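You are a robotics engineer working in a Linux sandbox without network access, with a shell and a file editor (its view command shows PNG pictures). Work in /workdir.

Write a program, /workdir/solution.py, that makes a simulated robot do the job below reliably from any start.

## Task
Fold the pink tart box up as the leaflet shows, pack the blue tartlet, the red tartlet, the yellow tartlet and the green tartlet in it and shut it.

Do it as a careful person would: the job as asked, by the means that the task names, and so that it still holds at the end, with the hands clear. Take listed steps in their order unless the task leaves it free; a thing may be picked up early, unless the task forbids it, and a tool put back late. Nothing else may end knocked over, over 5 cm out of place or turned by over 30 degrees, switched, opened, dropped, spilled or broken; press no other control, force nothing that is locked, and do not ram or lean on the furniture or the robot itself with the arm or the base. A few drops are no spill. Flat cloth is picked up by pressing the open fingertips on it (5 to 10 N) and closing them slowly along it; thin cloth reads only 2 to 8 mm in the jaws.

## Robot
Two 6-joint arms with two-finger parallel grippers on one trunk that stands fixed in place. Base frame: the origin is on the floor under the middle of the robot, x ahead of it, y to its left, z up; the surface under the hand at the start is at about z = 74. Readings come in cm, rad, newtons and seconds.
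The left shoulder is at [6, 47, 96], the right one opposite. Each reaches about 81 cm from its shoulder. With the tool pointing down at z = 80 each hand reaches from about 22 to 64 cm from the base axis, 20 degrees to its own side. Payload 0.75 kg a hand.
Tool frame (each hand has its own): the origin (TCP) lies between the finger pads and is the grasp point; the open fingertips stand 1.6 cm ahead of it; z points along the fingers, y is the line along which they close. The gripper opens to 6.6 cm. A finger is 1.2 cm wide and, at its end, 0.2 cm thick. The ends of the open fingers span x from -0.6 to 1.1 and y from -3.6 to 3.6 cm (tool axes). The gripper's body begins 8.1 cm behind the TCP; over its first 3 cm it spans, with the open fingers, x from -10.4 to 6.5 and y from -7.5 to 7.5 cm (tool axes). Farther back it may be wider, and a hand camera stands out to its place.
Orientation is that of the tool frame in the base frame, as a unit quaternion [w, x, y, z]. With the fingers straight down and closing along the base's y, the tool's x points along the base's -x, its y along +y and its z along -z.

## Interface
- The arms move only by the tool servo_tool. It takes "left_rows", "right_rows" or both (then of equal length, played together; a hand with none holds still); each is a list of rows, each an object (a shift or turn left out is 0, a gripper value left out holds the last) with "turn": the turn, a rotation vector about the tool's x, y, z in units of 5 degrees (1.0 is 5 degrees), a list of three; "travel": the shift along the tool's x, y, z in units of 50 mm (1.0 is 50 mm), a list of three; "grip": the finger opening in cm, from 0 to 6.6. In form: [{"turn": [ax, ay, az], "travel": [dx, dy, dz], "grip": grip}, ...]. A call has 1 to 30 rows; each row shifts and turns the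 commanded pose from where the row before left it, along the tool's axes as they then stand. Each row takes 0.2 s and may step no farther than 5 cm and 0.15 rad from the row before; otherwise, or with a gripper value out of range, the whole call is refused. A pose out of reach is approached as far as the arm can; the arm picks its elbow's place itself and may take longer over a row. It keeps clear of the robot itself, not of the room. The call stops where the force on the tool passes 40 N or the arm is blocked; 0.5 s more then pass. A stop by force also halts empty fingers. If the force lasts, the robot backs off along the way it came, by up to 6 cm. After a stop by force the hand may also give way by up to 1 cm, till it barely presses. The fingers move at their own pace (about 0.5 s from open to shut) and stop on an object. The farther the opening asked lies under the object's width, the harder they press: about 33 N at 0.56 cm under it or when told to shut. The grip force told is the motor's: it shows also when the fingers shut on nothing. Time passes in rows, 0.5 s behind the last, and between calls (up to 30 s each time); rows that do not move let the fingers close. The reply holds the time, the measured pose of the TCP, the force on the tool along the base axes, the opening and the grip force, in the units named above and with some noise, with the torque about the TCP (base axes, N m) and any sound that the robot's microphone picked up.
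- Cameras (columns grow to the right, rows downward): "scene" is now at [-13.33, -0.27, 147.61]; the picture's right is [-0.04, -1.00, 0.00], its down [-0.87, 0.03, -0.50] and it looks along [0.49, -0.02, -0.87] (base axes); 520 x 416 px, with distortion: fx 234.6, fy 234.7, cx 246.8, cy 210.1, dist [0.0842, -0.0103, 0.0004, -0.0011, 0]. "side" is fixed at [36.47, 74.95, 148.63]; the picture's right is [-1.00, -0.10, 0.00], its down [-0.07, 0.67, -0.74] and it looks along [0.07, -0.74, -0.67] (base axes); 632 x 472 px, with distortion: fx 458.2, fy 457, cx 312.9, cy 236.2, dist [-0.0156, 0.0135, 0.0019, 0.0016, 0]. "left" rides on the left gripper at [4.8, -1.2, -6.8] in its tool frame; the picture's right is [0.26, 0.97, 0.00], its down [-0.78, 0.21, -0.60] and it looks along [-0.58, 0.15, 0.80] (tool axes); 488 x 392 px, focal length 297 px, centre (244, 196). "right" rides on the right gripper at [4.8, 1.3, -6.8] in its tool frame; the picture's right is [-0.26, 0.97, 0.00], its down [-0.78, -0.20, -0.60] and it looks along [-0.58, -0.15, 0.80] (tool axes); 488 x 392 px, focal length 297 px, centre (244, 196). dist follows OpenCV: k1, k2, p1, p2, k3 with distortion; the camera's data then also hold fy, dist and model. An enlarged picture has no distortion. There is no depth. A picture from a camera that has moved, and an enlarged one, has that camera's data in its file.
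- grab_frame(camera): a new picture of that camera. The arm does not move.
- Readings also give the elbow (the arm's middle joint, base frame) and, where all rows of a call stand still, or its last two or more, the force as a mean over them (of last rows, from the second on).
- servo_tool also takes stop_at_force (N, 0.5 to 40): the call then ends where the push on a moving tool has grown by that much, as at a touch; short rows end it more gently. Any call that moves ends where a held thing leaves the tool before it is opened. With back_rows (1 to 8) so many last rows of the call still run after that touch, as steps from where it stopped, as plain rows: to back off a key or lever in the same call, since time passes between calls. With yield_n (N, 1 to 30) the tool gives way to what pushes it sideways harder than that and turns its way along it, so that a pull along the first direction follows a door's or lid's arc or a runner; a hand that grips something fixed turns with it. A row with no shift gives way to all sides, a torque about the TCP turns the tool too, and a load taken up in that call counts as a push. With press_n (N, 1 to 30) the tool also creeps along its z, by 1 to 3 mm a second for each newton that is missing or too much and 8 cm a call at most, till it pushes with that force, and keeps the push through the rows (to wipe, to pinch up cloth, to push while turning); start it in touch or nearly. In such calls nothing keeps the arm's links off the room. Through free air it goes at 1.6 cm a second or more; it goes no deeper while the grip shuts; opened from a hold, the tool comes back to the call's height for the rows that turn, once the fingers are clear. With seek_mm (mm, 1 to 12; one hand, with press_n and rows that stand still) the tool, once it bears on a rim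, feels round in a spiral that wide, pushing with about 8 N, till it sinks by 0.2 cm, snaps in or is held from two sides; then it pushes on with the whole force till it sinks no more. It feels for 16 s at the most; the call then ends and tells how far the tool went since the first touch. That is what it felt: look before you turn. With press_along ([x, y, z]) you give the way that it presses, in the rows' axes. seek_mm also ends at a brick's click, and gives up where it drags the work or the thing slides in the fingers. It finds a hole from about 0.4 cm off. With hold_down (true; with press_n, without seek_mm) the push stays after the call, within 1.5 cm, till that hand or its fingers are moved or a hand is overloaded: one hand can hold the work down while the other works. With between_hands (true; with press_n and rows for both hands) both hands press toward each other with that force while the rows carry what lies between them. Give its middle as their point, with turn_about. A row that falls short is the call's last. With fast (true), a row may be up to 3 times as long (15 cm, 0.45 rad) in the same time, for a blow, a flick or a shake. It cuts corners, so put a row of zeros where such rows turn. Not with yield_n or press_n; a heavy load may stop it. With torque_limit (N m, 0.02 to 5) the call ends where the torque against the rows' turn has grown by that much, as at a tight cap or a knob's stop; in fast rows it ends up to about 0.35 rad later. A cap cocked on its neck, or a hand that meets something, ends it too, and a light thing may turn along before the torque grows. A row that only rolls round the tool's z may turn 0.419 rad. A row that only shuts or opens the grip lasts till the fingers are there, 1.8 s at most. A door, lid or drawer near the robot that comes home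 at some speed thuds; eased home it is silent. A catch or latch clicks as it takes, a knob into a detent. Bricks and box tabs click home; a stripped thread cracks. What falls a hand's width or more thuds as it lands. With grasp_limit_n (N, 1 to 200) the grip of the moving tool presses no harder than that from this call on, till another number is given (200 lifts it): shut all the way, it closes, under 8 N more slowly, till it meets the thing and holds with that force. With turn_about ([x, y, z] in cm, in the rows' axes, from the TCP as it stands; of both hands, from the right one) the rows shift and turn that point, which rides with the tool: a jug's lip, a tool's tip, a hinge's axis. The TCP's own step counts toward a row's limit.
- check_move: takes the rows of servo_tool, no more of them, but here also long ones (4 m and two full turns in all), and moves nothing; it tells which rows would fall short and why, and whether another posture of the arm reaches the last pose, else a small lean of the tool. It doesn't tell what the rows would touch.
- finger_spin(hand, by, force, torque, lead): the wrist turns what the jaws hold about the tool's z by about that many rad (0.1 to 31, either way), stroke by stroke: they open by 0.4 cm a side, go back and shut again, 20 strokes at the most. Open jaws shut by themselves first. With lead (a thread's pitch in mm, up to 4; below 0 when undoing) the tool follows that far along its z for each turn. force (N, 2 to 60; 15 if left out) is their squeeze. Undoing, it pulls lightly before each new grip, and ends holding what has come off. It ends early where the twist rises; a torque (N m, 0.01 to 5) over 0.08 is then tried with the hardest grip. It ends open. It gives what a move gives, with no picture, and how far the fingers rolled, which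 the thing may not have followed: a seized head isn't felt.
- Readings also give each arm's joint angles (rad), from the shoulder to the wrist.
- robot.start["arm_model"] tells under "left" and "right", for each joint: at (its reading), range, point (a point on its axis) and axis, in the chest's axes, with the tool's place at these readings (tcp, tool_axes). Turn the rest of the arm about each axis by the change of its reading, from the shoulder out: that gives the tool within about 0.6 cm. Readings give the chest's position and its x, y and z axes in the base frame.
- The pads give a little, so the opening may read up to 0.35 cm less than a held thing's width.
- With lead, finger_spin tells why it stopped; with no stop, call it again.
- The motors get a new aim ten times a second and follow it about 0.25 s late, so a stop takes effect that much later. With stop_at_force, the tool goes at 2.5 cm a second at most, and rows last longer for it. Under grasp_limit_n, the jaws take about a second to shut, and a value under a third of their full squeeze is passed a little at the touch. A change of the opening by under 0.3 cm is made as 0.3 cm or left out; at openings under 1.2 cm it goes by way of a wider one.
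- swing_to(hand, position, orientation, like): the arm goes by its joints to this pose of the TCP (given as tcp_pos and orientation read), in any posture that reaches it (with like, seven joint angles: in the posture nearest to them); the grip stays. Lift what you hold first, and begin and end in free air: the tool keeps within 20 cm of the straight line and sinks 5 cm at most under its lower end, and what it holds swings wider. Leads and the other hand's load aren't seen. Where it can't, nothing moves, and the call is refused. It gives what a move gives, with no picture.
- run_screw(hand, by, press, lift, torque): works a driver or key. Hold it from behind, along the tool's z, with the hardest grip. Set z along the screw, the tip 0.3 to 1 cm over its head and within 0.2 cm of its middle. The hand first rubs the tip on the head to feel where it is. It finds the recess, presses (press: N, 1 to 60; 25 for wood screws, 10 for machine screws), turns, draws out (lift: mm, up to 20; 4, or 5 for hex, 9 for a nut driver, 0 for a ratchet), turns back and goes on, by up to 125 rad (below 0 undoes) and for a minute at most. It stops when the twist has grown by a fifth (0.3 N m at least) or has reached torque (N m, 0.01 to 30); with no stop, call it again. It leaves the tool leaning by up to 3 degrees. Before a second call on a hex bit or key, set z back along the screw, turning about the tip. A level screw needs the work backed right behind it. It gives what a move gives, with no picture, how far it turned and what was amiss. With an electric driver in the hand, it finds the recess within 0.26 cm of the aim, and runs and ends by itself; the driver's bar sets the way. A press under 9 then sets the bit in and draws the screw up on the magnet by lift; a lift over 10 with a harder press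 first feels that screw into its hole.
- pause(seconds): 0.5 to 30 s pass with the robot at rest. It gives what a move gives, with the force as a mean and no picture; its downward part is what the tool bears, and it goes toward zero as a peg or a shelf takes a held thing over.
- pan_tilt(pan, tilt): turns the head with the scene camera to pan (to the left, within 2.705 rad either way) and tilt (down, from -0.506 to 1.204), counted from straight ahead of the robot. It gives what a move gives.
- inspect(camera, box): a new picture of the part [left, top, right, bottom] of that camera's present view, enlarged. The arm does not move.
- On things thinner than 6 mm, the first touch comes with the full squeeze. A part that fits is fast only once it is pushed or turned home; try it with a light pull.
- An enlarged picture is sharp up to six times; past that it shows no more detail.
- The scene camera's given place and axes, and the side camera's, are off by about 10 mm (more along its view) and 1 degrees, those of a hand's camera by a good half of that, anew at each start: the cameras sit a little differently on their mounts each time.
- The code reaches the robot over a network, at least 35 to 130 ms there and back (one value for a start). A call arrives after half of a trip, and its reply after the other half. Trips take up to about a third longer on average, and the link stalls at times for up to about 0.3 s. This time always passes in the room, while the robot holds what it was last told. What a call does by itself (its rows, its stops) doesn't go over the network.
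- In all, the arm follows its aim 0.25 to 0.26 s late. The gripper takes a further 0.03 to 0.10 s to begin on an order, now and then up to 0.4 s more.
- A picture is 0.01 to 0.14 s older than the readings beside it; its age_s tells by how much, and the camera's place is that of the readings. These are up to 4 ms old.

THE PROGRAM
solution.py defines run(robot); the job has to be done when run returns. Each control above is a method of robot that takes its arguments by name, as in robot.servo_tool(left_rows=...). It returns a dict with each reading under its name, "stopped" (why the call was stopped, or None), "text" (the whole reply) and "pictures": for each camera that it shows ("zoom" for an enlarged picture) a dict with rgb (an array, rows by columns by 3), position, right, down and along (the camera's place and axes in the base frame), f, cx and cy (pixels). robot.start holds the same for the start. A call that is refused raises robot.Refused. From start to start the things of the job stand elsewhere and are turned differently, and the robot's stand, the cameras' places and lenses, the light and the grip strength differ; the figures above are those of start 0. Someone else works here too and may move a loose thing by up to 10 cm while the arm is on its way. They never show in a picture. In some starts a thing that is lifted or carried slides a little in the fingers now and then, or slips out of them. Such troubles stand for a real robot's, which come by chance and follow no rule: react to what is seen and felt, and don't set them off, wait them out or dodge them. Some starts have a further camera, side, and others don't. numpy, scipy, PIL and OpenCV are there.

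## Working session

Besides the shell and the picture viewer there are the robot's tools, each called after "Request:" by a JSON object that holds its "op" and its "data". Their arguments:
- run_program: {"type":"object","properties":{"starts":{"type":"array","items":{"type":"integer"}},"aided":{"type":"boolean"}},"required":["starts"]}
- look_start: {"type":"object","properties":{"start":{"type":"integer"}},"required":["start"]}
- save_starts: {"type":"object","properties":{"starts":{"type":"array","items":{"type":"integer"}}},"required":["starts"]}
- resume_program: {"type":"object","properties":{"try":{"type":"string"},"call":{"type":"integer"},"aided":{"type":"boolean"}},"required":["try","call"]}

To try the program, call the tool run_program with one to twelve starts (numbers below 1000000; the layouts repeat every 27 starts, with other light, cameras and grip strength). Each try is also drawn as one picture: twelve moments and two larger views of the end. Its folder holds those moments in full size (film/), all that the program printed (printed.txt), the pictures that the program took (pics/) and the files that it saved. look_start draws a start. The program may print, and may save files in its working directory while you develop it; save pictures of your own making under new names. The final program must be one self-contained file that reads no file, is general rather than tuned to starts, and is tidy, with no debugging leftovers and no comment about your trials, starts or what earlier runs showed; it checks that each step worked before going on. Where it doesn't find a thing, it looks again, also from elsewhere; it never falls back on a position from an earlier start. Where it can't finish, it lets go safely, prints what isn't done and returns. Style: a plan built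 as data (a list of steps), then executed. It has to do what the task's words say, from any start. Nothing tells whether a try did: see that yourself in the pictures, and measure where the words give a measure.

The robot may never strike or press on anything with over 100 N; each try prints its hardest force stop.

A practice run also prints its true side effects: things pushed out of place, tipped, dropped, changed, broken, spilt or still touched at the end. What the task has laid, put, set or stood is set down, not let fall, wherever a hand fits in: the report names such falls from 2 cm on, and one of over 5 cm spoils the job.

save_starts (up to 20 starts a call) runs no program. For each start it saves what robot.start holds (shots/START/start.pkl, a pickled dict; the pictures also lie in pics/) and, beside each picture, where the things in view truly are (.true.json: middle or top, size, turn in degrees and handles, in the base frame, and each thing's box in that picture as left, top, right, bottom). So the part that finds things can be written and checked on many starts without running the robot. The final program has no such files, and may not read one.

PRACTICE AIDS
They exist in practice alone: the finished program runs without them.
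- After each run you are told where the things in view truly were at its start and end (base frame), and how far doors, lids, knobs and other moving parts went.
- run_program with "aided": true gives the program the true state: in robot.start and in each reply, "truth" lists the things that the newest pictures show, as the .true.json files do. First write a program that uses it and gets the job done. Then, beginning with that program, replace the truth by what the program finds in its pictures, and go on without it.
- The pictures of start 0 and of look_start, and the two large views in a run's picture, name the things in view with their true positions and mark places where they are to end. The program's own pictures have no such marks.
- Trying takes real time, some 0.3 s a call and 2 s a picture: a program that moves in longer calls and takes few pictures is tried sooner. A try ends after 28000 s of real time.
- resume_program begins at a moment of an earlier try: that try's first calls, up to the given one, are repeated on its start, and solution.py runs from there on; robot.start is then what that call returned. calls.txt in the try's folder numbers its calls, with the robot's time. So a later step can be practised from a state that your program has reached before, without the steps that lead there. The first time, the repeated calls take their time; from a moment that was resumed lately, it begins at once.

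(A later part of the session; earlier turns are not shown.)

```bash
cd /workdir; wc -l fin/*; cat dev/build.sh; cat dev/trace.py
```

```text
  306 fin/bench.py
  102 fin/box.py
   57 fin/calib.py
  229 fin/fold.py
    1 fin/head.py
  123 fin/kin.py
  110 fin/lid.py
  307 fin/pack.py
  132 fin/plan.py
  225 fin/rig.py
   39 fin/see.py
  110 fin/tart.py
  105 fin/track.py
 1846 total
#!/bin/bash
# build.sh [STOP]: with a number, a traced build that ends after that step; without, the final file
cd /workdir; { for f in head kin box see track tart rig calib bench fold lid pack plan; do cat fin/$f.py; [ $f = plan ] || { echo; [ $f = head ] || echo; }; done; if [ -n "$1" ]; then echo "STOP=$1"; cat dev/trace.py; fi; } > solution.py
python3 -m py_compile solution.py
import pickle,os,sys,glob,time,traceback
np.set_printoptions(precision=2,suppress=True,linewidth=250)
LOCAL='LOCAL' in os.environ
def log(*a):
    for n in('log.txt','trace.txt'):
        with open(n,'a') as f: print(*a,file=f)
def trace(*a):
    with open('trace.txt','a') as f: print(*a,file=f)
def short(n): return {'lid':'lid','flap':'flap','front wall':'frw'}.get(n) or ''.join(w[0] for w in n.split())
KNOWN=('stops so far','time_s','left_','right_','chest','head pan','left joints allow','right joints allow')
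class Spy:
    def __init__(s,robot): s._r=robot; s.start=robot.start; s.Refused=robot.Refused; s.n=0; s.th={}; s.t=0; s.fresh={}
    def __getattr__(s,name):
        def f(**kw):
            s.n+=1
            try: r=getattr(s._r,name)(**kw)
            except s.Refused as e: log('   #%d REFUSED'%s.n,str(e)[:200]); raise
            odd=[l for l in r.get('text','').split('\n') if l and not l.startswith(KNOWN)]
            if odd and name not in('inspect','grab_frame'): log('   #%d'%s.n,name,str(odd)[:260])
            s.fresh={t['name'].replace('pink tart box ','').replace('pink tart ',''):t for t in r.get('truth',[])}; s.th.update(s.fresh); s.t=r.get('time_s',s.t)
            return r
        return f
def true_angles(b,th):
    far,near=('right','left') if b.box is None or b.sense>0 else('left','right')
    return {k.replace(far,'far').replace(near,'near').replace('lid wing','wing').replace('lid flap','flap'):t['now'] for k,t in th.items() if 'now' in t}
def true_place(th): t=th['box']; return np.r_[t['centre'][:2],np.radians(t['yaw'])]
def changes(b):
    s=b.rig.robot; now={short(k):round(v) for k,v in true_angles(b,s.fresh).items()}; x=s.fresh.get('box')
    if x: now['box']='%.1f,%.1f,%.0f'%(*x['centre'][:2],x['yaw'])+(' t%d'%x['tilt'] if x['tilt'] else '')
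    for k,t in s.fresh.items():
        if k.endswith('tartlet') and 'centre' in t: now[k[:3]]='%.1f,%.1f,%.1f'%tuple(t['centre'])+(' t%d'%t['tilt'] if t.get('tilt',0)>3 else '')
    old=s.__dict__.setdefault('old',{}); out=' '.join('%s=%s'%kv for kv in now.items() if kv[1]!=old.get(kv[0],0)); old.update(now); return out
def callers(): return '<'.join('%s:%d'%(f.name,f.lineno) for f in traceback.extract_stack()[::-1] if f.name not in('run','play','w_play','w_wait','callers','note','w_look','wait','w_init'))[:34]
BENCH=[]
def note(hands):
    b=BENCH[0]; s=''
    for h in hands if b.box else ():
        a=b.arm[h]; I=inv(b.B); p=apply(I@a.pose(),[0,0,TIP]); e=p-apply(I@a.goal(),[0,0,TIP])
        s+=' %s %.1f,%.1f,%.1f e%.1f,%.1f,%.1f g%.2f P%.0f F%.0f'%(h[0].upper(),*p,*e,a.width,np.linalg.norm(a.push),np.linalg.norm(a.force))
    trace('#%d'%b.rig.robot.n,callers(),s,'|',changes(b),'| '+b.rig.robot._r.contacts() if LOCAL else '')
_play,_wait,_look,_choose,_adjust,_plan,_sight,_find=Rig.play,Rig.wait,Bench.look,Bench.choose,Calibration.adjust,plan_carry,sight_tartlet,find_tartlets
def w_play(rig,paths,*a,**o):
    try: _play(rig,paths,*a,**o)
    finally: note(paths)
def w_wait(rig,s): _wait(rig,s); note(())
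def w_look(b,*unsure):
    s=b.rig.robot
    if LOCAL: s.pause(seconds=.1); b.box=Box(*true_place(s.th),{k:v*(abs(v)>2) for k,v in true_angles(b,s.th).items()}); return
    t=time.process_time(); p=_look(b,*unsure); v=fit_box(p,b.box,{},.02,(3,))[1].sum(1); tr=true_angles(b,s.fresh); d=''
    if 'box' in s.fresh: e=b.box.place-true_place(s.fresh); d='err %.2f,%.2f,%.1f'%(*e[:2],np.degrees(wrap(e[2])))
    wrong=' '.join('%s=%.0f(%.0f)'%(short(k),b.box.angle[k],a) for k,a in tr.items() if abs(a-b.box.angle[k])>4)
    trace('#%d look %.1f,%.1f,%.1f v%d/%d %s %s %s %.1fs'%(s.n,*b.box.place[:2],np.degrees(b.box.place[2]),*v,d,' '.join('%s=%.0f'%(short(k),b.box.angle[k]) for g in unsure for k in g),wrong and 'WRONG '+wrong,time.process_time()-t))
    return p
def w_choose(b,hand,path,options,*a):
    try: how=_choose(b,hand,path,options,*a)
    except Failed: log('   no room',[b.leeway(hand,path(o)).round(1) for o in options[:3]]); raise
    l=b.leeway(hand,path(how)); (log if l.min()<.2 else trace)('   choose',how,l.round(1)); return how
def w_adjust(c):
    box=_adjust(c); e=c.errors(c.x)[:-len(c.x)]*2; trace('   adjust',len(c.views),'rms %.2f'%np.sqrt((e**2).mean()),np.degrees(c.rig.arm['left'].offset),np.degrees(c.rig.arm['right'].offset),c.x[24:30]); return box
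def w_plan(b,colour,targets):
    t=time.process_time(); p=_plan(b,colour,targets); log('   plan',colour,b.tartlets[colour][:2],p and '%.2f %s %d %d %d %s'%(*p[:5],p.target[:2]),'%.0fs'%(time.process_time()-t)); return p
def true_tartlet(b,c): return np.r_[b.rig.robot.th[c+' tartlet']['centre'][:2],TABLE]
def w_sight(b,hand,colour,near,within):
    if LOCAL: return np.r_[true_tartlet(b,colour)[:2],near[2]]
    f=_sight(b,hand,colour,near,within); trace('   sight',f,'moved',(f-near)[:2]); return f
def w_find(b):
    if LOCAL: b.park(*SIDE); b.look(); b.tartlets={c:true_tartlet(b,c) for c in GLAZE}; return
    p=_find(b); trace('   tartlets',{c[0]:(v[:2]-(true_tartlet(b,c)[:2] if c+' tartlet' in b.rig.robot.th else 0)) for c,v in b.tartlets.items()}); return p
Rig.play,Rig.wait,Bench.look,Bench.choose,Calibration.adjust,plan_carry,sight_tartlet,find_tartlets=w_play,w_wait,w_look,w_choose,w_adjust,w_plan,w_sight,w_find
_init=Failed.__init__
def w_init(e,*a): _init(e,*a); log('   FAILED',*a,'@',callers())
Failed.__init__=w_init
if LOCAL:
    def bare_spots(p): return [np.array([x,y,TABLE]) for x in range(35,60,2) for y in range(-47,48,2)]
    def local_start(b):
        p=dict(b.rig.scene); p['frame']=camera_frame(p); tints(p); b.leaflet=find_leaflet(p); b.park(*SIDE); b.look()
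    PLAN[0]=Step('start',local_start); PLAN[1]=PLAN[4]=Step('skip',lambda b:None)
class Pk(pickle.Pickler):
    def persistent_id(s,o):
        if isinstance(o,Spy): return 'robot'
        if isinstance(o,type) and o.__name__ in globals() and globals()[o.__name__] is o and o.__module__ not in('builtins','functools','itertools') and not o.__module__.startswith(('numpy','scipy')): return o.__name__
def unpickle(spy,path): return type('U',(pickle.Unpickler,),dict(persistent_load=lambda s,i:spy if i=='robot' else globals()[i]))(open(path,'rb')).load()
def key(r): return np.r_[r['time_s']/100,r['left_joint angles'],r['right_joint angles'],r['left_wrist_force'],r['right_wrist_force']]
FIRST,LAST=int(os.environ.get('FROM',0)),int(os.environ.get('TO',STOP))
def run(robot):
    spy=Spy(robot); first=0
    if LOCAL and FIRST: first,spy.n,spy.start,b,x=unpickle(spy,'s%02d.pkl'%FIRST); robot.load(x)
    elif robot.start['time_s']>.5:
        k=key(robot.start); d,path=min((np.abs(np.load(p)-k)[:15].max(),p) for p in glob.glob(open('/workdir/dev/resume').read().strip() or '/workdir/runs/*/s[0-9]*.npy'))
        first,spy.n,spy.start,b,_=unpickle(spy,path.replace('.npy','.pkl')); log('resumed',path,d)
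        if d>.01:
            BENCH[:]=[b]; b.holding=None
            for h,a in b.arm.items(): b.rig.regain(h); a.restart(); a.grip=a.width
            b.park(*SIDE); PLAN[first].check(b)
    else: b=Bench(spy)
    b.__dict__.update({k:v for k,v in Bench(spy).__dict__.items() if k not in b.__dict__}); BENCH[:]=[b]
    for i,step in list(enumerate(PLAN))[first:LAST+1]:
        r=spy.pause(seconds=.5); np.save('s%02d.npy'%i,key(r)); Pk(open('s%02d.pkl'%i,'wb')).dump((i,spy.n,spy.start,b,robot.dump() if LOCAL else None)); n=spy.n; tries=[]
        def action(b,step=step):
            if tries: log('   again',' '.join('%s=%.0f'%(short(k),v) for k,v in b.box.angle.items() if v) if b.box else '')
            tries.append(1); step.action(b)
        try: trouble=carry_out(b,step._replace(action=action))
        except Exception: log(traceback.format_exc()[-700:]); return
        names=[k for k in HINGES if k in step.name or 'lock' in step.name and 'wall' in k or 'shut' in step.name and k in('lid','flap','far wing','near wing')]; tr=true_angles(b,spy.th)
        log('%d #%d t%.0f %s'%(i,n,spy.t,step.name[-18:]),'x%d'%len(tries) if len(tries)>1 else '',*['%s=%.0f(%.0f)'%(short(k),b.box.angle[k],tr.get(k,-99)) for k in names],'%.1f,%.1f,%.0f'%(*b.box.place[:2],np.degrees(b.box.place[2])) if b.box else '',trouble or '')
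        if LOCAL: robot.shot(step.name,half=30,at=(0,5,3))
        if trouble: b.let_go(); return
```

```bash
cd /workdir; cat fin/head.py fin/tart.py fin/pack.py
```

```text
"""Folds the pink tart box up, packs four tartlets in it and shuts it. Lengths are in cm, forces in N."""
GLAZE = {"blue": (-0.34, 0.58), "red": (0.9, 0.16), "yellow": (0.2, -0.98), "green": (-0.4, -0.65)}
AROUND = np.c_[np.cos(np.arange(36) * np.pi / 18), np.sin(np.arange(36) * np.pi / 18)]


def rings(*sizes):
    return np.concatenate([np.c_[AROUND * radius, np.full(len(AROUND), z)] for radius, z in sizes])


TARTLET = rings((2.45, 0.1), (2.65, 0.8), (2.7, 1.7), (1.9, 2.35), (1.0, 2.8))
CRUST, DOME = rings((2.55, -0.9), (2.7, 0.9)), rings((2.35, 0.9), (1.9, 1.45), (1.0, 1.9))


def glazed(picture, colour):
    tint, glaze = tints(picture), np.array(GLAZE[colour])
    along, across = tint @ unit(glaze), tint @ unit([glaze[1], -glaze[0]])
    return (along > (0.72 if colour in ("red", "yellow") else 0.5) * np.linalg.norm(glaze)) & (np.abs(across) < 0.33 * along)


def crusty(picture):
    return (np.abs(tints(picture) - (0.23, -0.42)) < (0.16, 0.22)).all(-1)


def spot_tartlet(picture, looks, taken=()):
    """How well the best patch of some pixels makes a tartlet away from the places that are taken, and where that stands."""
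    corner, step = np.array([15.0, -75.0]), 0.25
    seen = top_view(picture, looks, corner, (65, 150), TABLE + 2.3, step)
    for point in taken:
        cv2.circle(seen, ((point[:2] - corner) / step).astype(int)[::-1].tolist(), int(4.2 / step), 0, -1)
    r = np.hypot(*np.mgrid[-20:21, -20:21]) * step
    disc, ring = r < 2.2, (r > 3.2) & (r < 5)
    score = cv2.filter2D(seen, -1, disc / disc.sum() - 2 * ring / ring.sum())
    return score.max(), np.r_[corner + np.array(np.unravel_index(score.argmax(), score.shape)) * step, TABLE]


def resting(tilt):
    """How high the middle of a tartlet's wall lies when it is tilted by so many degrees."""
    return -(np.r_[CRUST, DOME] @ ry(np.radians(tilt))[2]).min()


def fit_posture(picture, colour, foot):
    """For a tartlet that lies any way up near a point: how well it fits, the middle of its wall, its tilt and the way its top faces."""
    view, eye, glaze = inv(picture["frame"]), picture["frame"][:3, 3], glazed(picture, colour)
    seen = np.dstack([crusty(picture) & ~glaze, glaze]).astype("f4")

    def match(point, tilt, facing):
        R, middle = rz(np.radians(facing)) @ ry(np.radians(tilt)), np.r_[point[:2], foot[2] + resting(tilt)]
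        uv, depth = project(picture, view, middle)
        half, shift = int(3.7 * picture["f"] / depth), int(3.0 * picture["f"] / depth)
        shape = np.zeros((2 * half + 1, 2 * half + 1, 2), "f4")
        for part, weights in [(CRUST, (2, 1)), (DOME, (1, 2))][::1 if (eye - middle) @ R[:, 2] > 0.9 else -1]:
            outline = project(picture, view, middle + part @ R.T)[0] - uv + half
            cv2.fillConvexPoly(shape, cv2.convexHull(outline.round().astype("i4")), weights)
        near = cv2.warpAffine(seen, np.c_[np.eye(2), half + shift - uv], (2 * (half + shift) + 1,) * 2)
        score = (cv2.matchTemplate(near, shape, cv2.TM_CCORR) - shape.any(-1).sum()) / (np.pi * (2.7 * picture["f"] / depth) ** 2)
        u, v = uv + np.unravel_index(score.argmax(), score.shape)[::-1] - shift
        ray = picture["frame"][:3, :3] @ [u - picture["cx"], v - picture["cy"], picture["f"]]
        return score.max(), eye + ray * (middle[2] - eye[2]) / ray[2], tilt, facing
    best = (0, foot)
    for _ in range(2):
        fits = [match(best[1], *posture) for posture in [(0, 0), (180, 0), *product((35, 60, 90), range(0, 360, 10))]]
        best = max(fits, key=lambda fit: fit[0] + 0.06 * (fit[2] % 90 == 0))
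    return best


def fit_tartlet(picture, colour, point, height_doubt=0.4):
    """The middle of a tartlet's foot from its outline in a near picture, and the share of the outline that agrees."""
    view = inv(picture["frame"])
    mask = cv2.morphologyEx((glazed(picture, colour) | (tints(picture)[..., 1] < -0.17)).astype("u1"), cv2.MORPH_OPEN, np.ones((3, 3)))
    v, u = np.nonzero(mask)
    x, share = np.array(point, float), 0.0
    for slack in (0.9, 0.5, 0.3):
        uv, depth = project(picture, view, TARTLET + x)
        scale = picture["f"] / depth.mean()
        reach = np.c_[u, v] @ AROUND.T
        reach = reach[(reach < (uv @ AROUND.T).max(0) + slack * scale).all(1)]
        if len(reach) < 200:
            return x, 0.0

        def errors(p):
            return ((project(picture, view, TARTLET + p)[0] @ AROUND.T).max(0) - reach.max(0) + 1) / scale / 0.15
        x = least_squares(lambda p: np.r_[errors(p), 2 * (p[2] - point[2]) / height_doubt], x, loss="cauchy").x
        share = (np.abs(errors(x)) < 1).mean()
    return x, share


def find_leaflet(picture):
    """The frame of the leaflet's foot: a long edge with brighter paper beyond it. None if there is no such edge."""
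    corner, step = np.array([40.0, -70.0]), 0.5
    light = top_view(picture, lightness(picture), corner, (50, 140), TABLE, step)
    rise = np.zeros_like(light)
    rise[2:-2] = np.clip(np.log((light[4:] + 0.05) / (light[:-4] + 0.05)), -0.15, 0.15) * (np.minimum(light[4:], light[:-4]) > 0.55)
    t, options = np.arange(-48, 48.1, 0.5), []
    for yaw in np.radians(np.arange(-30, 31, 2)):
        line = np.zeros((101, 101), "f4")
        line[np.round(50 - t * np.sin(yaw)).astype(int), np.round(50 + t * np.cos(yaw)).astype(int)] = np.where(np.abs(t) < 40, 1, -0.7)
        score = cv2.filter2D(rise, -1, line / 80, borderType=cv2.BORDER_CONSTANT)
        options.append((score.max(), *(corner + np.array(np.unravel_index(score.argmax(), score.shape)) * step), yaw))
    score, x, y, yaw = max(options)
    return frame(rz(yaw), [x, y, TABLE]) if score > 0.075 else None


def bare_spots(picture):
    """Points of the table within easy reach that have nothing dark or coloured near them."""
    corner, step = np.array([25.0, -55.0]), 0.5
    light = top_view(picture, lightness(picture), corner, (45, 110), TABLE, step)
    tint = top_view(picture, tints(picture), corner, (45, 110), TABLE, step)
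    bare = cv2.medianBlur(((light > 0.55) & (np.abs(tint) < 0.13).all(-1)).astype("u1"), 5)
    room = cv2.distanceTransform(bare, cv2.DIST_L2, 3) * step
    return [np.array([x, y, TABLE]) for x in range(35, 60, 2) for y in range(-47, 48, 2)
            if room[int((x - corner[0]) / step), int((y - corner[1]) / step)] > 3.5]
SLOTS = [(-3.1, -2.0), (3.1, -2.0), (-3.1, 4.3), (3.1, 4.3)]
FINGERS = np.array([(a * (0.55 + wide * t), b * (0.01 + y + thick * t), TIP - 5.4 * t) for t in np.linspace(0, 1.2, 16)
                    for a in (-1, 0, 1) for b in (-1, 1) for wide, y, thick in ((1.75, 0, 0.52), (1.2, 0.1, 1.5), (0.6, 0.2, 2.5))])
WALLS = cKDTree(np.concatenate([np.linspace(a, b, 60) * (s, 1) for s in (-1, 1) for a, b in (
    ((8.16, -8.16), (8.16, 7.82)), ((0, -7.5), (8.16, -7.5)), ((0, -8.16), (8.16, -8.16)), ((2.3, 7.82), (8.16, 7.82)),
    ((7.5, 14.5), (7.5, 28.5)), ((0, 29.16), (7.2, 29.16)))]))
Carry = namedtuple("Carry", "score hand lean pick place target")


def viewing(bench, point, distance):
    """The hands that can hold their camera a distance from a point, the nearer first, each with its steepest such pose."""
    for hand in sorted(SIDE, key=lambda hand: -point[1] * SIDE[hand]):
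        arm, goals = bench.arm[hand], []
        for lean, swerve in product((-20, -10, 0, 10, 20), (0, 30, -30)):
            T = frame(outreach(arm, point, lean, swerve=swerve))
            goals.append(Goal(shifted(T, point - apply(T @ arm.camera, [0, 0, distance])), OPEN))
        goals = [goal for goal in goals if goal.at[2, 3] > TABLE + 9 and bench.leeway(hand, [goal]).min() > 0.5]
        if goals:
            yield hand, goals[0]


def hand_views(bench, points, distance):
    """Pictures of some points from the hands' cameras, one after the other."""
    for point in points:
        for hand, goal in viewing(bench, np.array(point, float), distance):
            bench.travel(hand, goal)
            picture = bench.rig.hand_picture(hand)
            bench.park(hand)
            yield picture


def find_tartlets(bench):
    """Finds all tartlets anew, with the hands' cameras too where the head's does not show one. One that fell may show only its crust."""
    def take(picture, colours):
        for colour in sorted(colours, key=lambda colour: colour in bench.fallen):
            score, foot = spot_tartlet(picture, glazed(picture, colour))
            if score < 0.3 and colour in bench.fallen:
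                others = [p for other, p in bench.tartlets.items() if other != colour]
                score, foot = spot_tartlet(picture, glazed(picture, colour) | crusty(picture), others)
            if score > 0.3:
                bench.tartlets[colour] = foot
        return [colour for colour in GLAZE if colour not in bench.tartlets]
    bench.park(*SIDE)
    bench.tartlets = {}
    overview = bench.rig.scene_picture(TABLE_VIEW)
    take(overview, GLAZE)
    missing = take(bench.look(), [colour for colour in GLAZE if colour not in bench.tartlets or in_box(bench, colour)])
    views = hand_views(bench, [(x, y, TABLE) for x, y in ((42, 0), (34, 32), (34, -32), (56, 28), (56, -28))], 36)
    while missing:
        picture = next(views, None)
        if picture is None:
            raise Failed(f"the {missing[0]} tartlet is not to be seen")
        missing = take(picture, missing)
    return overview


def in_box(bench, colour):
    x, y, _ = apply(inv(bench.B), bench.tartlets[colour])
    return bench.locked and abs(x) < 6 and abs(y) < 6


def off_blank(box, point):
    return -cv2.pointPolygonTest(OUTLINE.astype("f4"), apply(inv(box.frame), point)[:2].tolist(), True)


def off_work(bench, point):
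    """How far a tartlet at a point keeps off the way that the blank is dragged and the room that the hands need round it."""
    if bench.locked:
        return off_blank(bench.box, point) - 5
    return min([off_blank(box, point) - 3.8 for box in bench.way_to(FAR)] + [off_blank(bench.wanted(spot), point) - 5.8 for spot in (FAR, NEAR, NEAR_WING)])


def finger_room(bench, goal, tartlets):
    """How far the fingers keep off the open box's walls and off some tartlets."""
    points = apply(goal.at, FINGERS + np.sign(FINGERS * Y) * goal.grip / 2)
    local = apply(inv(bench.B), points)
    body = np.interp(points[:, 2] - TABLE, [2.0, 3.2, 3.3], [2.7, 1.0, -9])
    return min([WALLS.query(local[local[:, 2] < 6.1, :2])[0].min() + 0.2 if bench.locked else 9.0]
               + [(np.linalg.norm(points[:, :2] - p[:2], axis=1) - body).min() for p in tartlets])


def grasp(arm, foot, turn, lean, grip):
    """The fingertips on either side of a tartlet's wall; turn counts from the way that the arm reaches out."""
    R = outreach(arm, foot, lean, swerve=turn)
    return Goal(frame(R, foot + UP * (0.6 + abs(lean) / 120) - R[:, 2] * (TIP - 0.15)), grip)


def best_grasp(bench, hand, foot, lean, grip, others):
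    """The score and turn of the grasp that has the most room."""
    options = []
    for turn in range(-160, 161, 10):
        goal = grasp(bench.arm[hand], foot, turn, lean, grip)
        room = min(bench.leeway(hand, [goal, raised(goal, 8)]).min(), 1.0)
        options.append((min(room, finger_room(bench, goal, others) / 0.7 if room > 0 else 0) - abs(turn) / 1500, turn))
    return max(options)


def clearance(bench, start, end, t):
    """How high a tartlet has to be carried a share t of its way: over the other tartlets, and over the box's walls near those."""
    near = apply(inv(bench.B), [start + (end - start) * u for u in (max(t - 0.1, 0), min(t + 0.1, 1))])[:, :2]
    return 7.0 if bench.locked and (WALLS.query(near)[0].min() < 6 or np.abs(near).max(1).min() < 8) else 3.6


def carrying(bench, foot, plan, t):
    point = foot + (plan.target - foot) * t + UP * clearance(bench, foot, plan.target, t)
    return grasp(bench.arm[plan.hand], point, plan.pick + (plan.place - plan.pick) * t, plan.lean, 0.0)


def plan_carry(bench, colour, targets):
    """The best way to take a tartlet to one of some targets, given for each hand as (point, bonus); None if there is none."""
    foot, others = bench.tartlets[colour], [p for other, p in bench.tartlets.items() if other != colour]
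    options = []
    for hand, lean in product(SIDE, (0, 10, -10, 20, -20, 30, -30, 40)):
        a, pick = best_grasp(bench, hand, foot, lean, OPEN, others)
        for point, bonus in targets[hand] if a > 0 else []:
            b, place = best_grasp(bench, hand, point, lean, 5.8, others)
            plan = Carry(min(a, b) + bonus - abs(lean) / 500, hand, lean, pick, place, point)
            if b > 0 and bench.leeway(hand, [carrying(bench, foot, plan, t) for t in np.linspace(0, 1, 11)]).min() > 0:
                options.append(plan)
    return max(options, key=lambda plan: plan.score, default=None)


def free_slots(bench, colour):
    """Places in the box that are left for a tartlet, eased away from the others; each hand prefers the two farther from it."""
    others = [apply(inv(bench.B), p)[:2] for other, p in bench.tartlets.items() if other != colour]
    targets = {hand: [] for hand in SIDE}
    for slot in np.array(SLOTS):
        if all(np.linalg.norm(slot - p) > 4 for p in others):
            for p in others * 3:
                slot = np.clip(slot + unit(slot - p) * max(6.1 - np.linalg.norm(slot - p), 0), (-4.2, -2.5), (4.2, 4.6))
            for hand, sign in ((bench.back, -1), (bench.front, 1)):
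                targets[hand].append((apply(bench.B, [*slot, CARD]), 0.25 * (sign * (slot[1] - 1) > 0)))
    return targets


def free_spots(bench, colour, overview):
    """Bare places on the table for a tartlet, near where it stands and out of the work's way."""
    foot, others = bench.tartlets[colour], [p for other, p in bench.tartlets.items() if other != colour]
    spots = [p for p in bare_spots(overview) if off_work(bench, p) > 1.5 and bench.off_leaflet([p])[0] > 8 and all(np.linalg.norm(p - o) > 8.5 for o in others)]
    targets = {}
    for hand, arm in bench.arm.items():
        costs = [np.linalg.norm(p - foot) / 100 + max(np.linalg.norm((p - arm.kin.shoulder)[:2]) - 46, 0) / 10 for p in spots]
        targets[hand] = [(spots[i], -costs[i]) for i in np.argsort(costs)[:12:4]]
    return targets


def sight_tartlet(bench, hand, colour, near, within):
    """Where the hand's camera shows a tartlet's foot, which has to be near a point."""
    picture = bench.rig.hand_picture(hand)
    score, rough = spot_tartlet(picture, glazed(picture, colour))
    foot, share = fit_tartlet(picture, colour, rough + UP * (near[2] - TABLE))
    foot = np.r_[(foot if share > 0.6 else rough)[:2], near[2]]
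    if score < 0.25 or np.linalg.norm(foot - near) > within:
        raise Failed(f"the {colour} tartlet is no longer where it was")
    return foot


def close_on(bench, hand, colour, goal):
    """Goes down round a tartlet and grips it lightly. It counts as fallen till it has been set down."""
    bench.fallen.add(colour)
    bench.run(hand, [goal], 0.8)
    bench.rig.settle(hand)
    bench.run(hand, [Goal(grip=0.0)], rows=8, grasp_limit_n=5)
    if not 4.7 < bench.arm[hand].width < 5.7:
        raise Failed(f"the {colour} tartlet is not between the fingers")


def take_tartlet(bench, colour, plan):
    """Takes a tartlet lightly by its wall; gives the place where it stood."""
    hand, arm = plan.hand, bench.arm[plan.hand]
    foot = bench.tartlets[colour] + UP * CARD * in_box(bench, colour)
    take = grasp(arm, foot, plan.pick, plan.lean, OPEN)
    sight = Goal(shifted(take.at, -(take.at @ arm.camera)[:3, 2] * 6), OPEN)
    bench.hover(hand, raised(sight, max(take.at[2, 3] + 4.5 - sight.at[2, 3], 0)), 0.0, 12.0, settle=False)
    foot = sight_tartlet(bench, hand, colour, foot, 2.5)
    take = grasp(arm, foot, plan.pick, plan.lean, OPEN)
    bench.run(hand, [raised(take, 3.3)])
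    bench.rig.settle(hand)
    sight_tartlet(bench, hand, colour, foot, 0.8)
    close_on(bench, hand, colour, take)
    return foot


def set_down(bench, plan):
    hand = plan.hand
    put = grasp(bench.arm[hand], plan.target + UP * 0.1, plan.place, plan.lean, 0.0)
    bench.run(hand, [raised(put, 3)], 1.2)
    bench.rig.settle(hand)
    bench.run(hand, [put], 0.5)
    bench.run(hand, [Goal(grip=5.85)] * 3)
    bench.run(hand, [Goal(shifted(put.at, UP * 8))], 1.5, grasp_limit_n=200)
    bench.park(hand)


def carry_tartlet(bench, colour, plan):
    """Carries a tartlet to the plan's target and sets it down; back where it stood if something goes wrong on the way."""
    hand, arm, box = plan.hand, bench.arm[plan.hand], bench.B
    foot = take_tartlet(bench, colour, plan)
    try:
        for shares, speed in (([0], 1.0), ((0.1, 0.2, 0.3, 0.4, 0.5), 1.6), ((0.6, 0.7, 0.8, 0.9, 1), 1.6)):
            bench.run(hand, [carrying(bench, foot, plan, t) for t in shares], speed, joints=shares[0] > 0)
            if arm.width < 4.5:
                raise Failed(f"the {colour} tartlet has slipped from the fingers")
        if plan.target[2] > TABLE:
            bench.look()
            plan = plan._replace(target=apply(bench.B @ inv(box), plan.target))
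            bench.run(hand, [carrying(bench, foot, plan, 1)], 1.2)
    except Failed:
        if arm.width > 4.5:
            bench.rise(hand, height=9.5)
            bench.run(hand, [grasp(arm, foot + UP * 7, plan.pick, plan.lean, 0.0)], 1.6, joints=True)
            set_down(bench, plan._replace(target=foot, place=plan.pick))
        raise
    set_down(bench, plan)
    bench.fallen.discard(colour)


def turning(bench, middle, tilt, by, option):
    """The path on which a hand takes a tilted tartlet across its wall, turns it by an angle, and sets it on a spot."""
    hand, sign, lean, pick, place, spot = option
    end, path = spot + UP * (resting(tilt - by) + 0.15), []
    for t, up in [(0, 0)] + [(t, 1) for t in np.linspace(0, 1, 7)] + [(1, 0)]:
        point = middle + (end - middle) * t
        point[2] = TABLE + 2.5 + clearance(bench, middle, end, t) if up else point[2]
        R = outreach(bench.arm[hand], point, lean + sign * by * t, swerve=pick + (place - pick) * t)
        path.append(Goal(frame(R, point - R[:, 2] * (TIP - 0.6)), OPEN))
    return path


def turn_over(bench, colour, overview, middle, tilt, facing):
    """Turns a tilted tartlet so far that it settles on its base, or on its rim if it lay upside down."""
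    others, by = [p for other, p in bench.tartlets.items() if other != colour], min(tilt - 20, 85)
    spots, options = free_spots(bench, colour, overview), []

    def room(option, part):
        path = turning(bench, middle, tilt, by, option)[part]
        return min(bench.leeway(option[0], path).min(), finger_room(bench, path[0], others) / 0.7, 1.0)
    for hand, sign, lean in product(SIDE, (1, -1), range(-40, 51, 10)):
        way = middle - bench.arm[hand].kin.shoulder
        picks = range(-150, 151, 30) if tilt == 180 else [np.degrees(wrap(np.radians(facing + 90 - 90 * sign) - np.arctan2(way[1], way[0])))]
        pick = max(picks, key=lambda pick: room((hand, sign, lean, pick, pick, middle), slice(2)))
        if -40 <= lean + sign * by <= 50 and room((hand, sign, lean, pick, pick, middle), slice(2)) > 0:
            options += [(hand, sign, lean, pick, pick + more, spot) for more in range(-90, 91, 30) for spot, _ in spots[hand]]
    option = max(options, key=lambda option: room(option, slice(None)) - abs(option[4] - option[3]) / 900, default=None)
    if option is None or room(option, slice(None)) < 0:
        raise Failed(f"there is no way to stand the {colour} tartlet up")
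    hand, path = option[0], turning(bench, middle, tilt, by, option)
    bench.hover(hand, path[0], 4.5, 14.0)
    close_on(bench, hand, colour, path[0])
    bench.run(hand, [Goal(goal.at) for goal in path[1:-1]] + [Goal(shifted(path[-1].at, UP * 2))], 1.2, joints=True)
    bench.rig.settle(hand)
    bench.run(hand, [Goal(path[-1].at)], 0.5)
    bench.run(hand, [path[-1]] * 4 + [raised(path[-1], 6)], 1.2, grasp_limit_n=200)
    bench.park(hand)


def stand_up(bench, colour):
    """Finds the tartlets; looks closely at one that has fallen, and turns it till it stands upright."""
    for _ in range(4):
        overview = find_tartlets(bench)
        if colour not in bench.fallen:
            return overview
        foot = bench.tartlets[colour] + UP * CARD * in_box(bench, colour)
        fits = (fit_posture(picture, colour, foot) for picture in hand_views(bench, [foot + UP * 2], 22))
        _, middle, tilt, facing = next((fit for fit in fits if fit[0] > 0.4), (None,) * 4)
        if tilt == 0:
            return overview
        if tilt:
            turn_over(bench, colour, overview, middle, tilt, facing)
    raise Failed(f"the {colour} tartlet does not stand upright")


def set_aside(bench, colour):
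    plan = plan_carry(bench, colour, free_spots(bench, colour, stand_up(bench, colour)))
    if plan is None:
        raise Failed(f"there is no way to move the {colour} tartlet")
    carry_tartlet(bench, colour, plan)


def in_the_way(bench):
    """The tartlets that stand where the box is to be folded, and those that have fallen."""
    find_tartlets(bench)
    return [colour for colour, foot in bench.tartlets.items() if off_work(bench, foot) < 0 or colour in bench.fallen]


def clear_table(bench):
    for colour in in_the_way(bench):
        set_aside(bench, colour)


def pack(bench, colour):
    """Packs a tartlet, by way of a nearer place on the table where one grasp does not serve for both ends."""
    stand_up(bench, colour)
    plan = plan_carry(bench, colour, free_slots(bench, colour))
    if plan is None or plan.score < 0.4:
        set_aside(bench, colour)
        find_tartlets(bench)
        plan = plan_carry(bench, colour, free_slots(bench, colour))
    if plan is None:
        raise Failed(f"there is no way to pack the {colour} tartlet")
    carry_tartlet(bench, colour, plan)


def is_packed(bench, colour):
    """Whether a tartlet has been set down in the box and is seen there, clear of where the flap comes down."""
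    find_tartlets(bench)
    return colour not in bench.fallen and in_box(bench, colour) and apply(inv(bench.B), bench.tartlets[colour])[1] > -3.3
```

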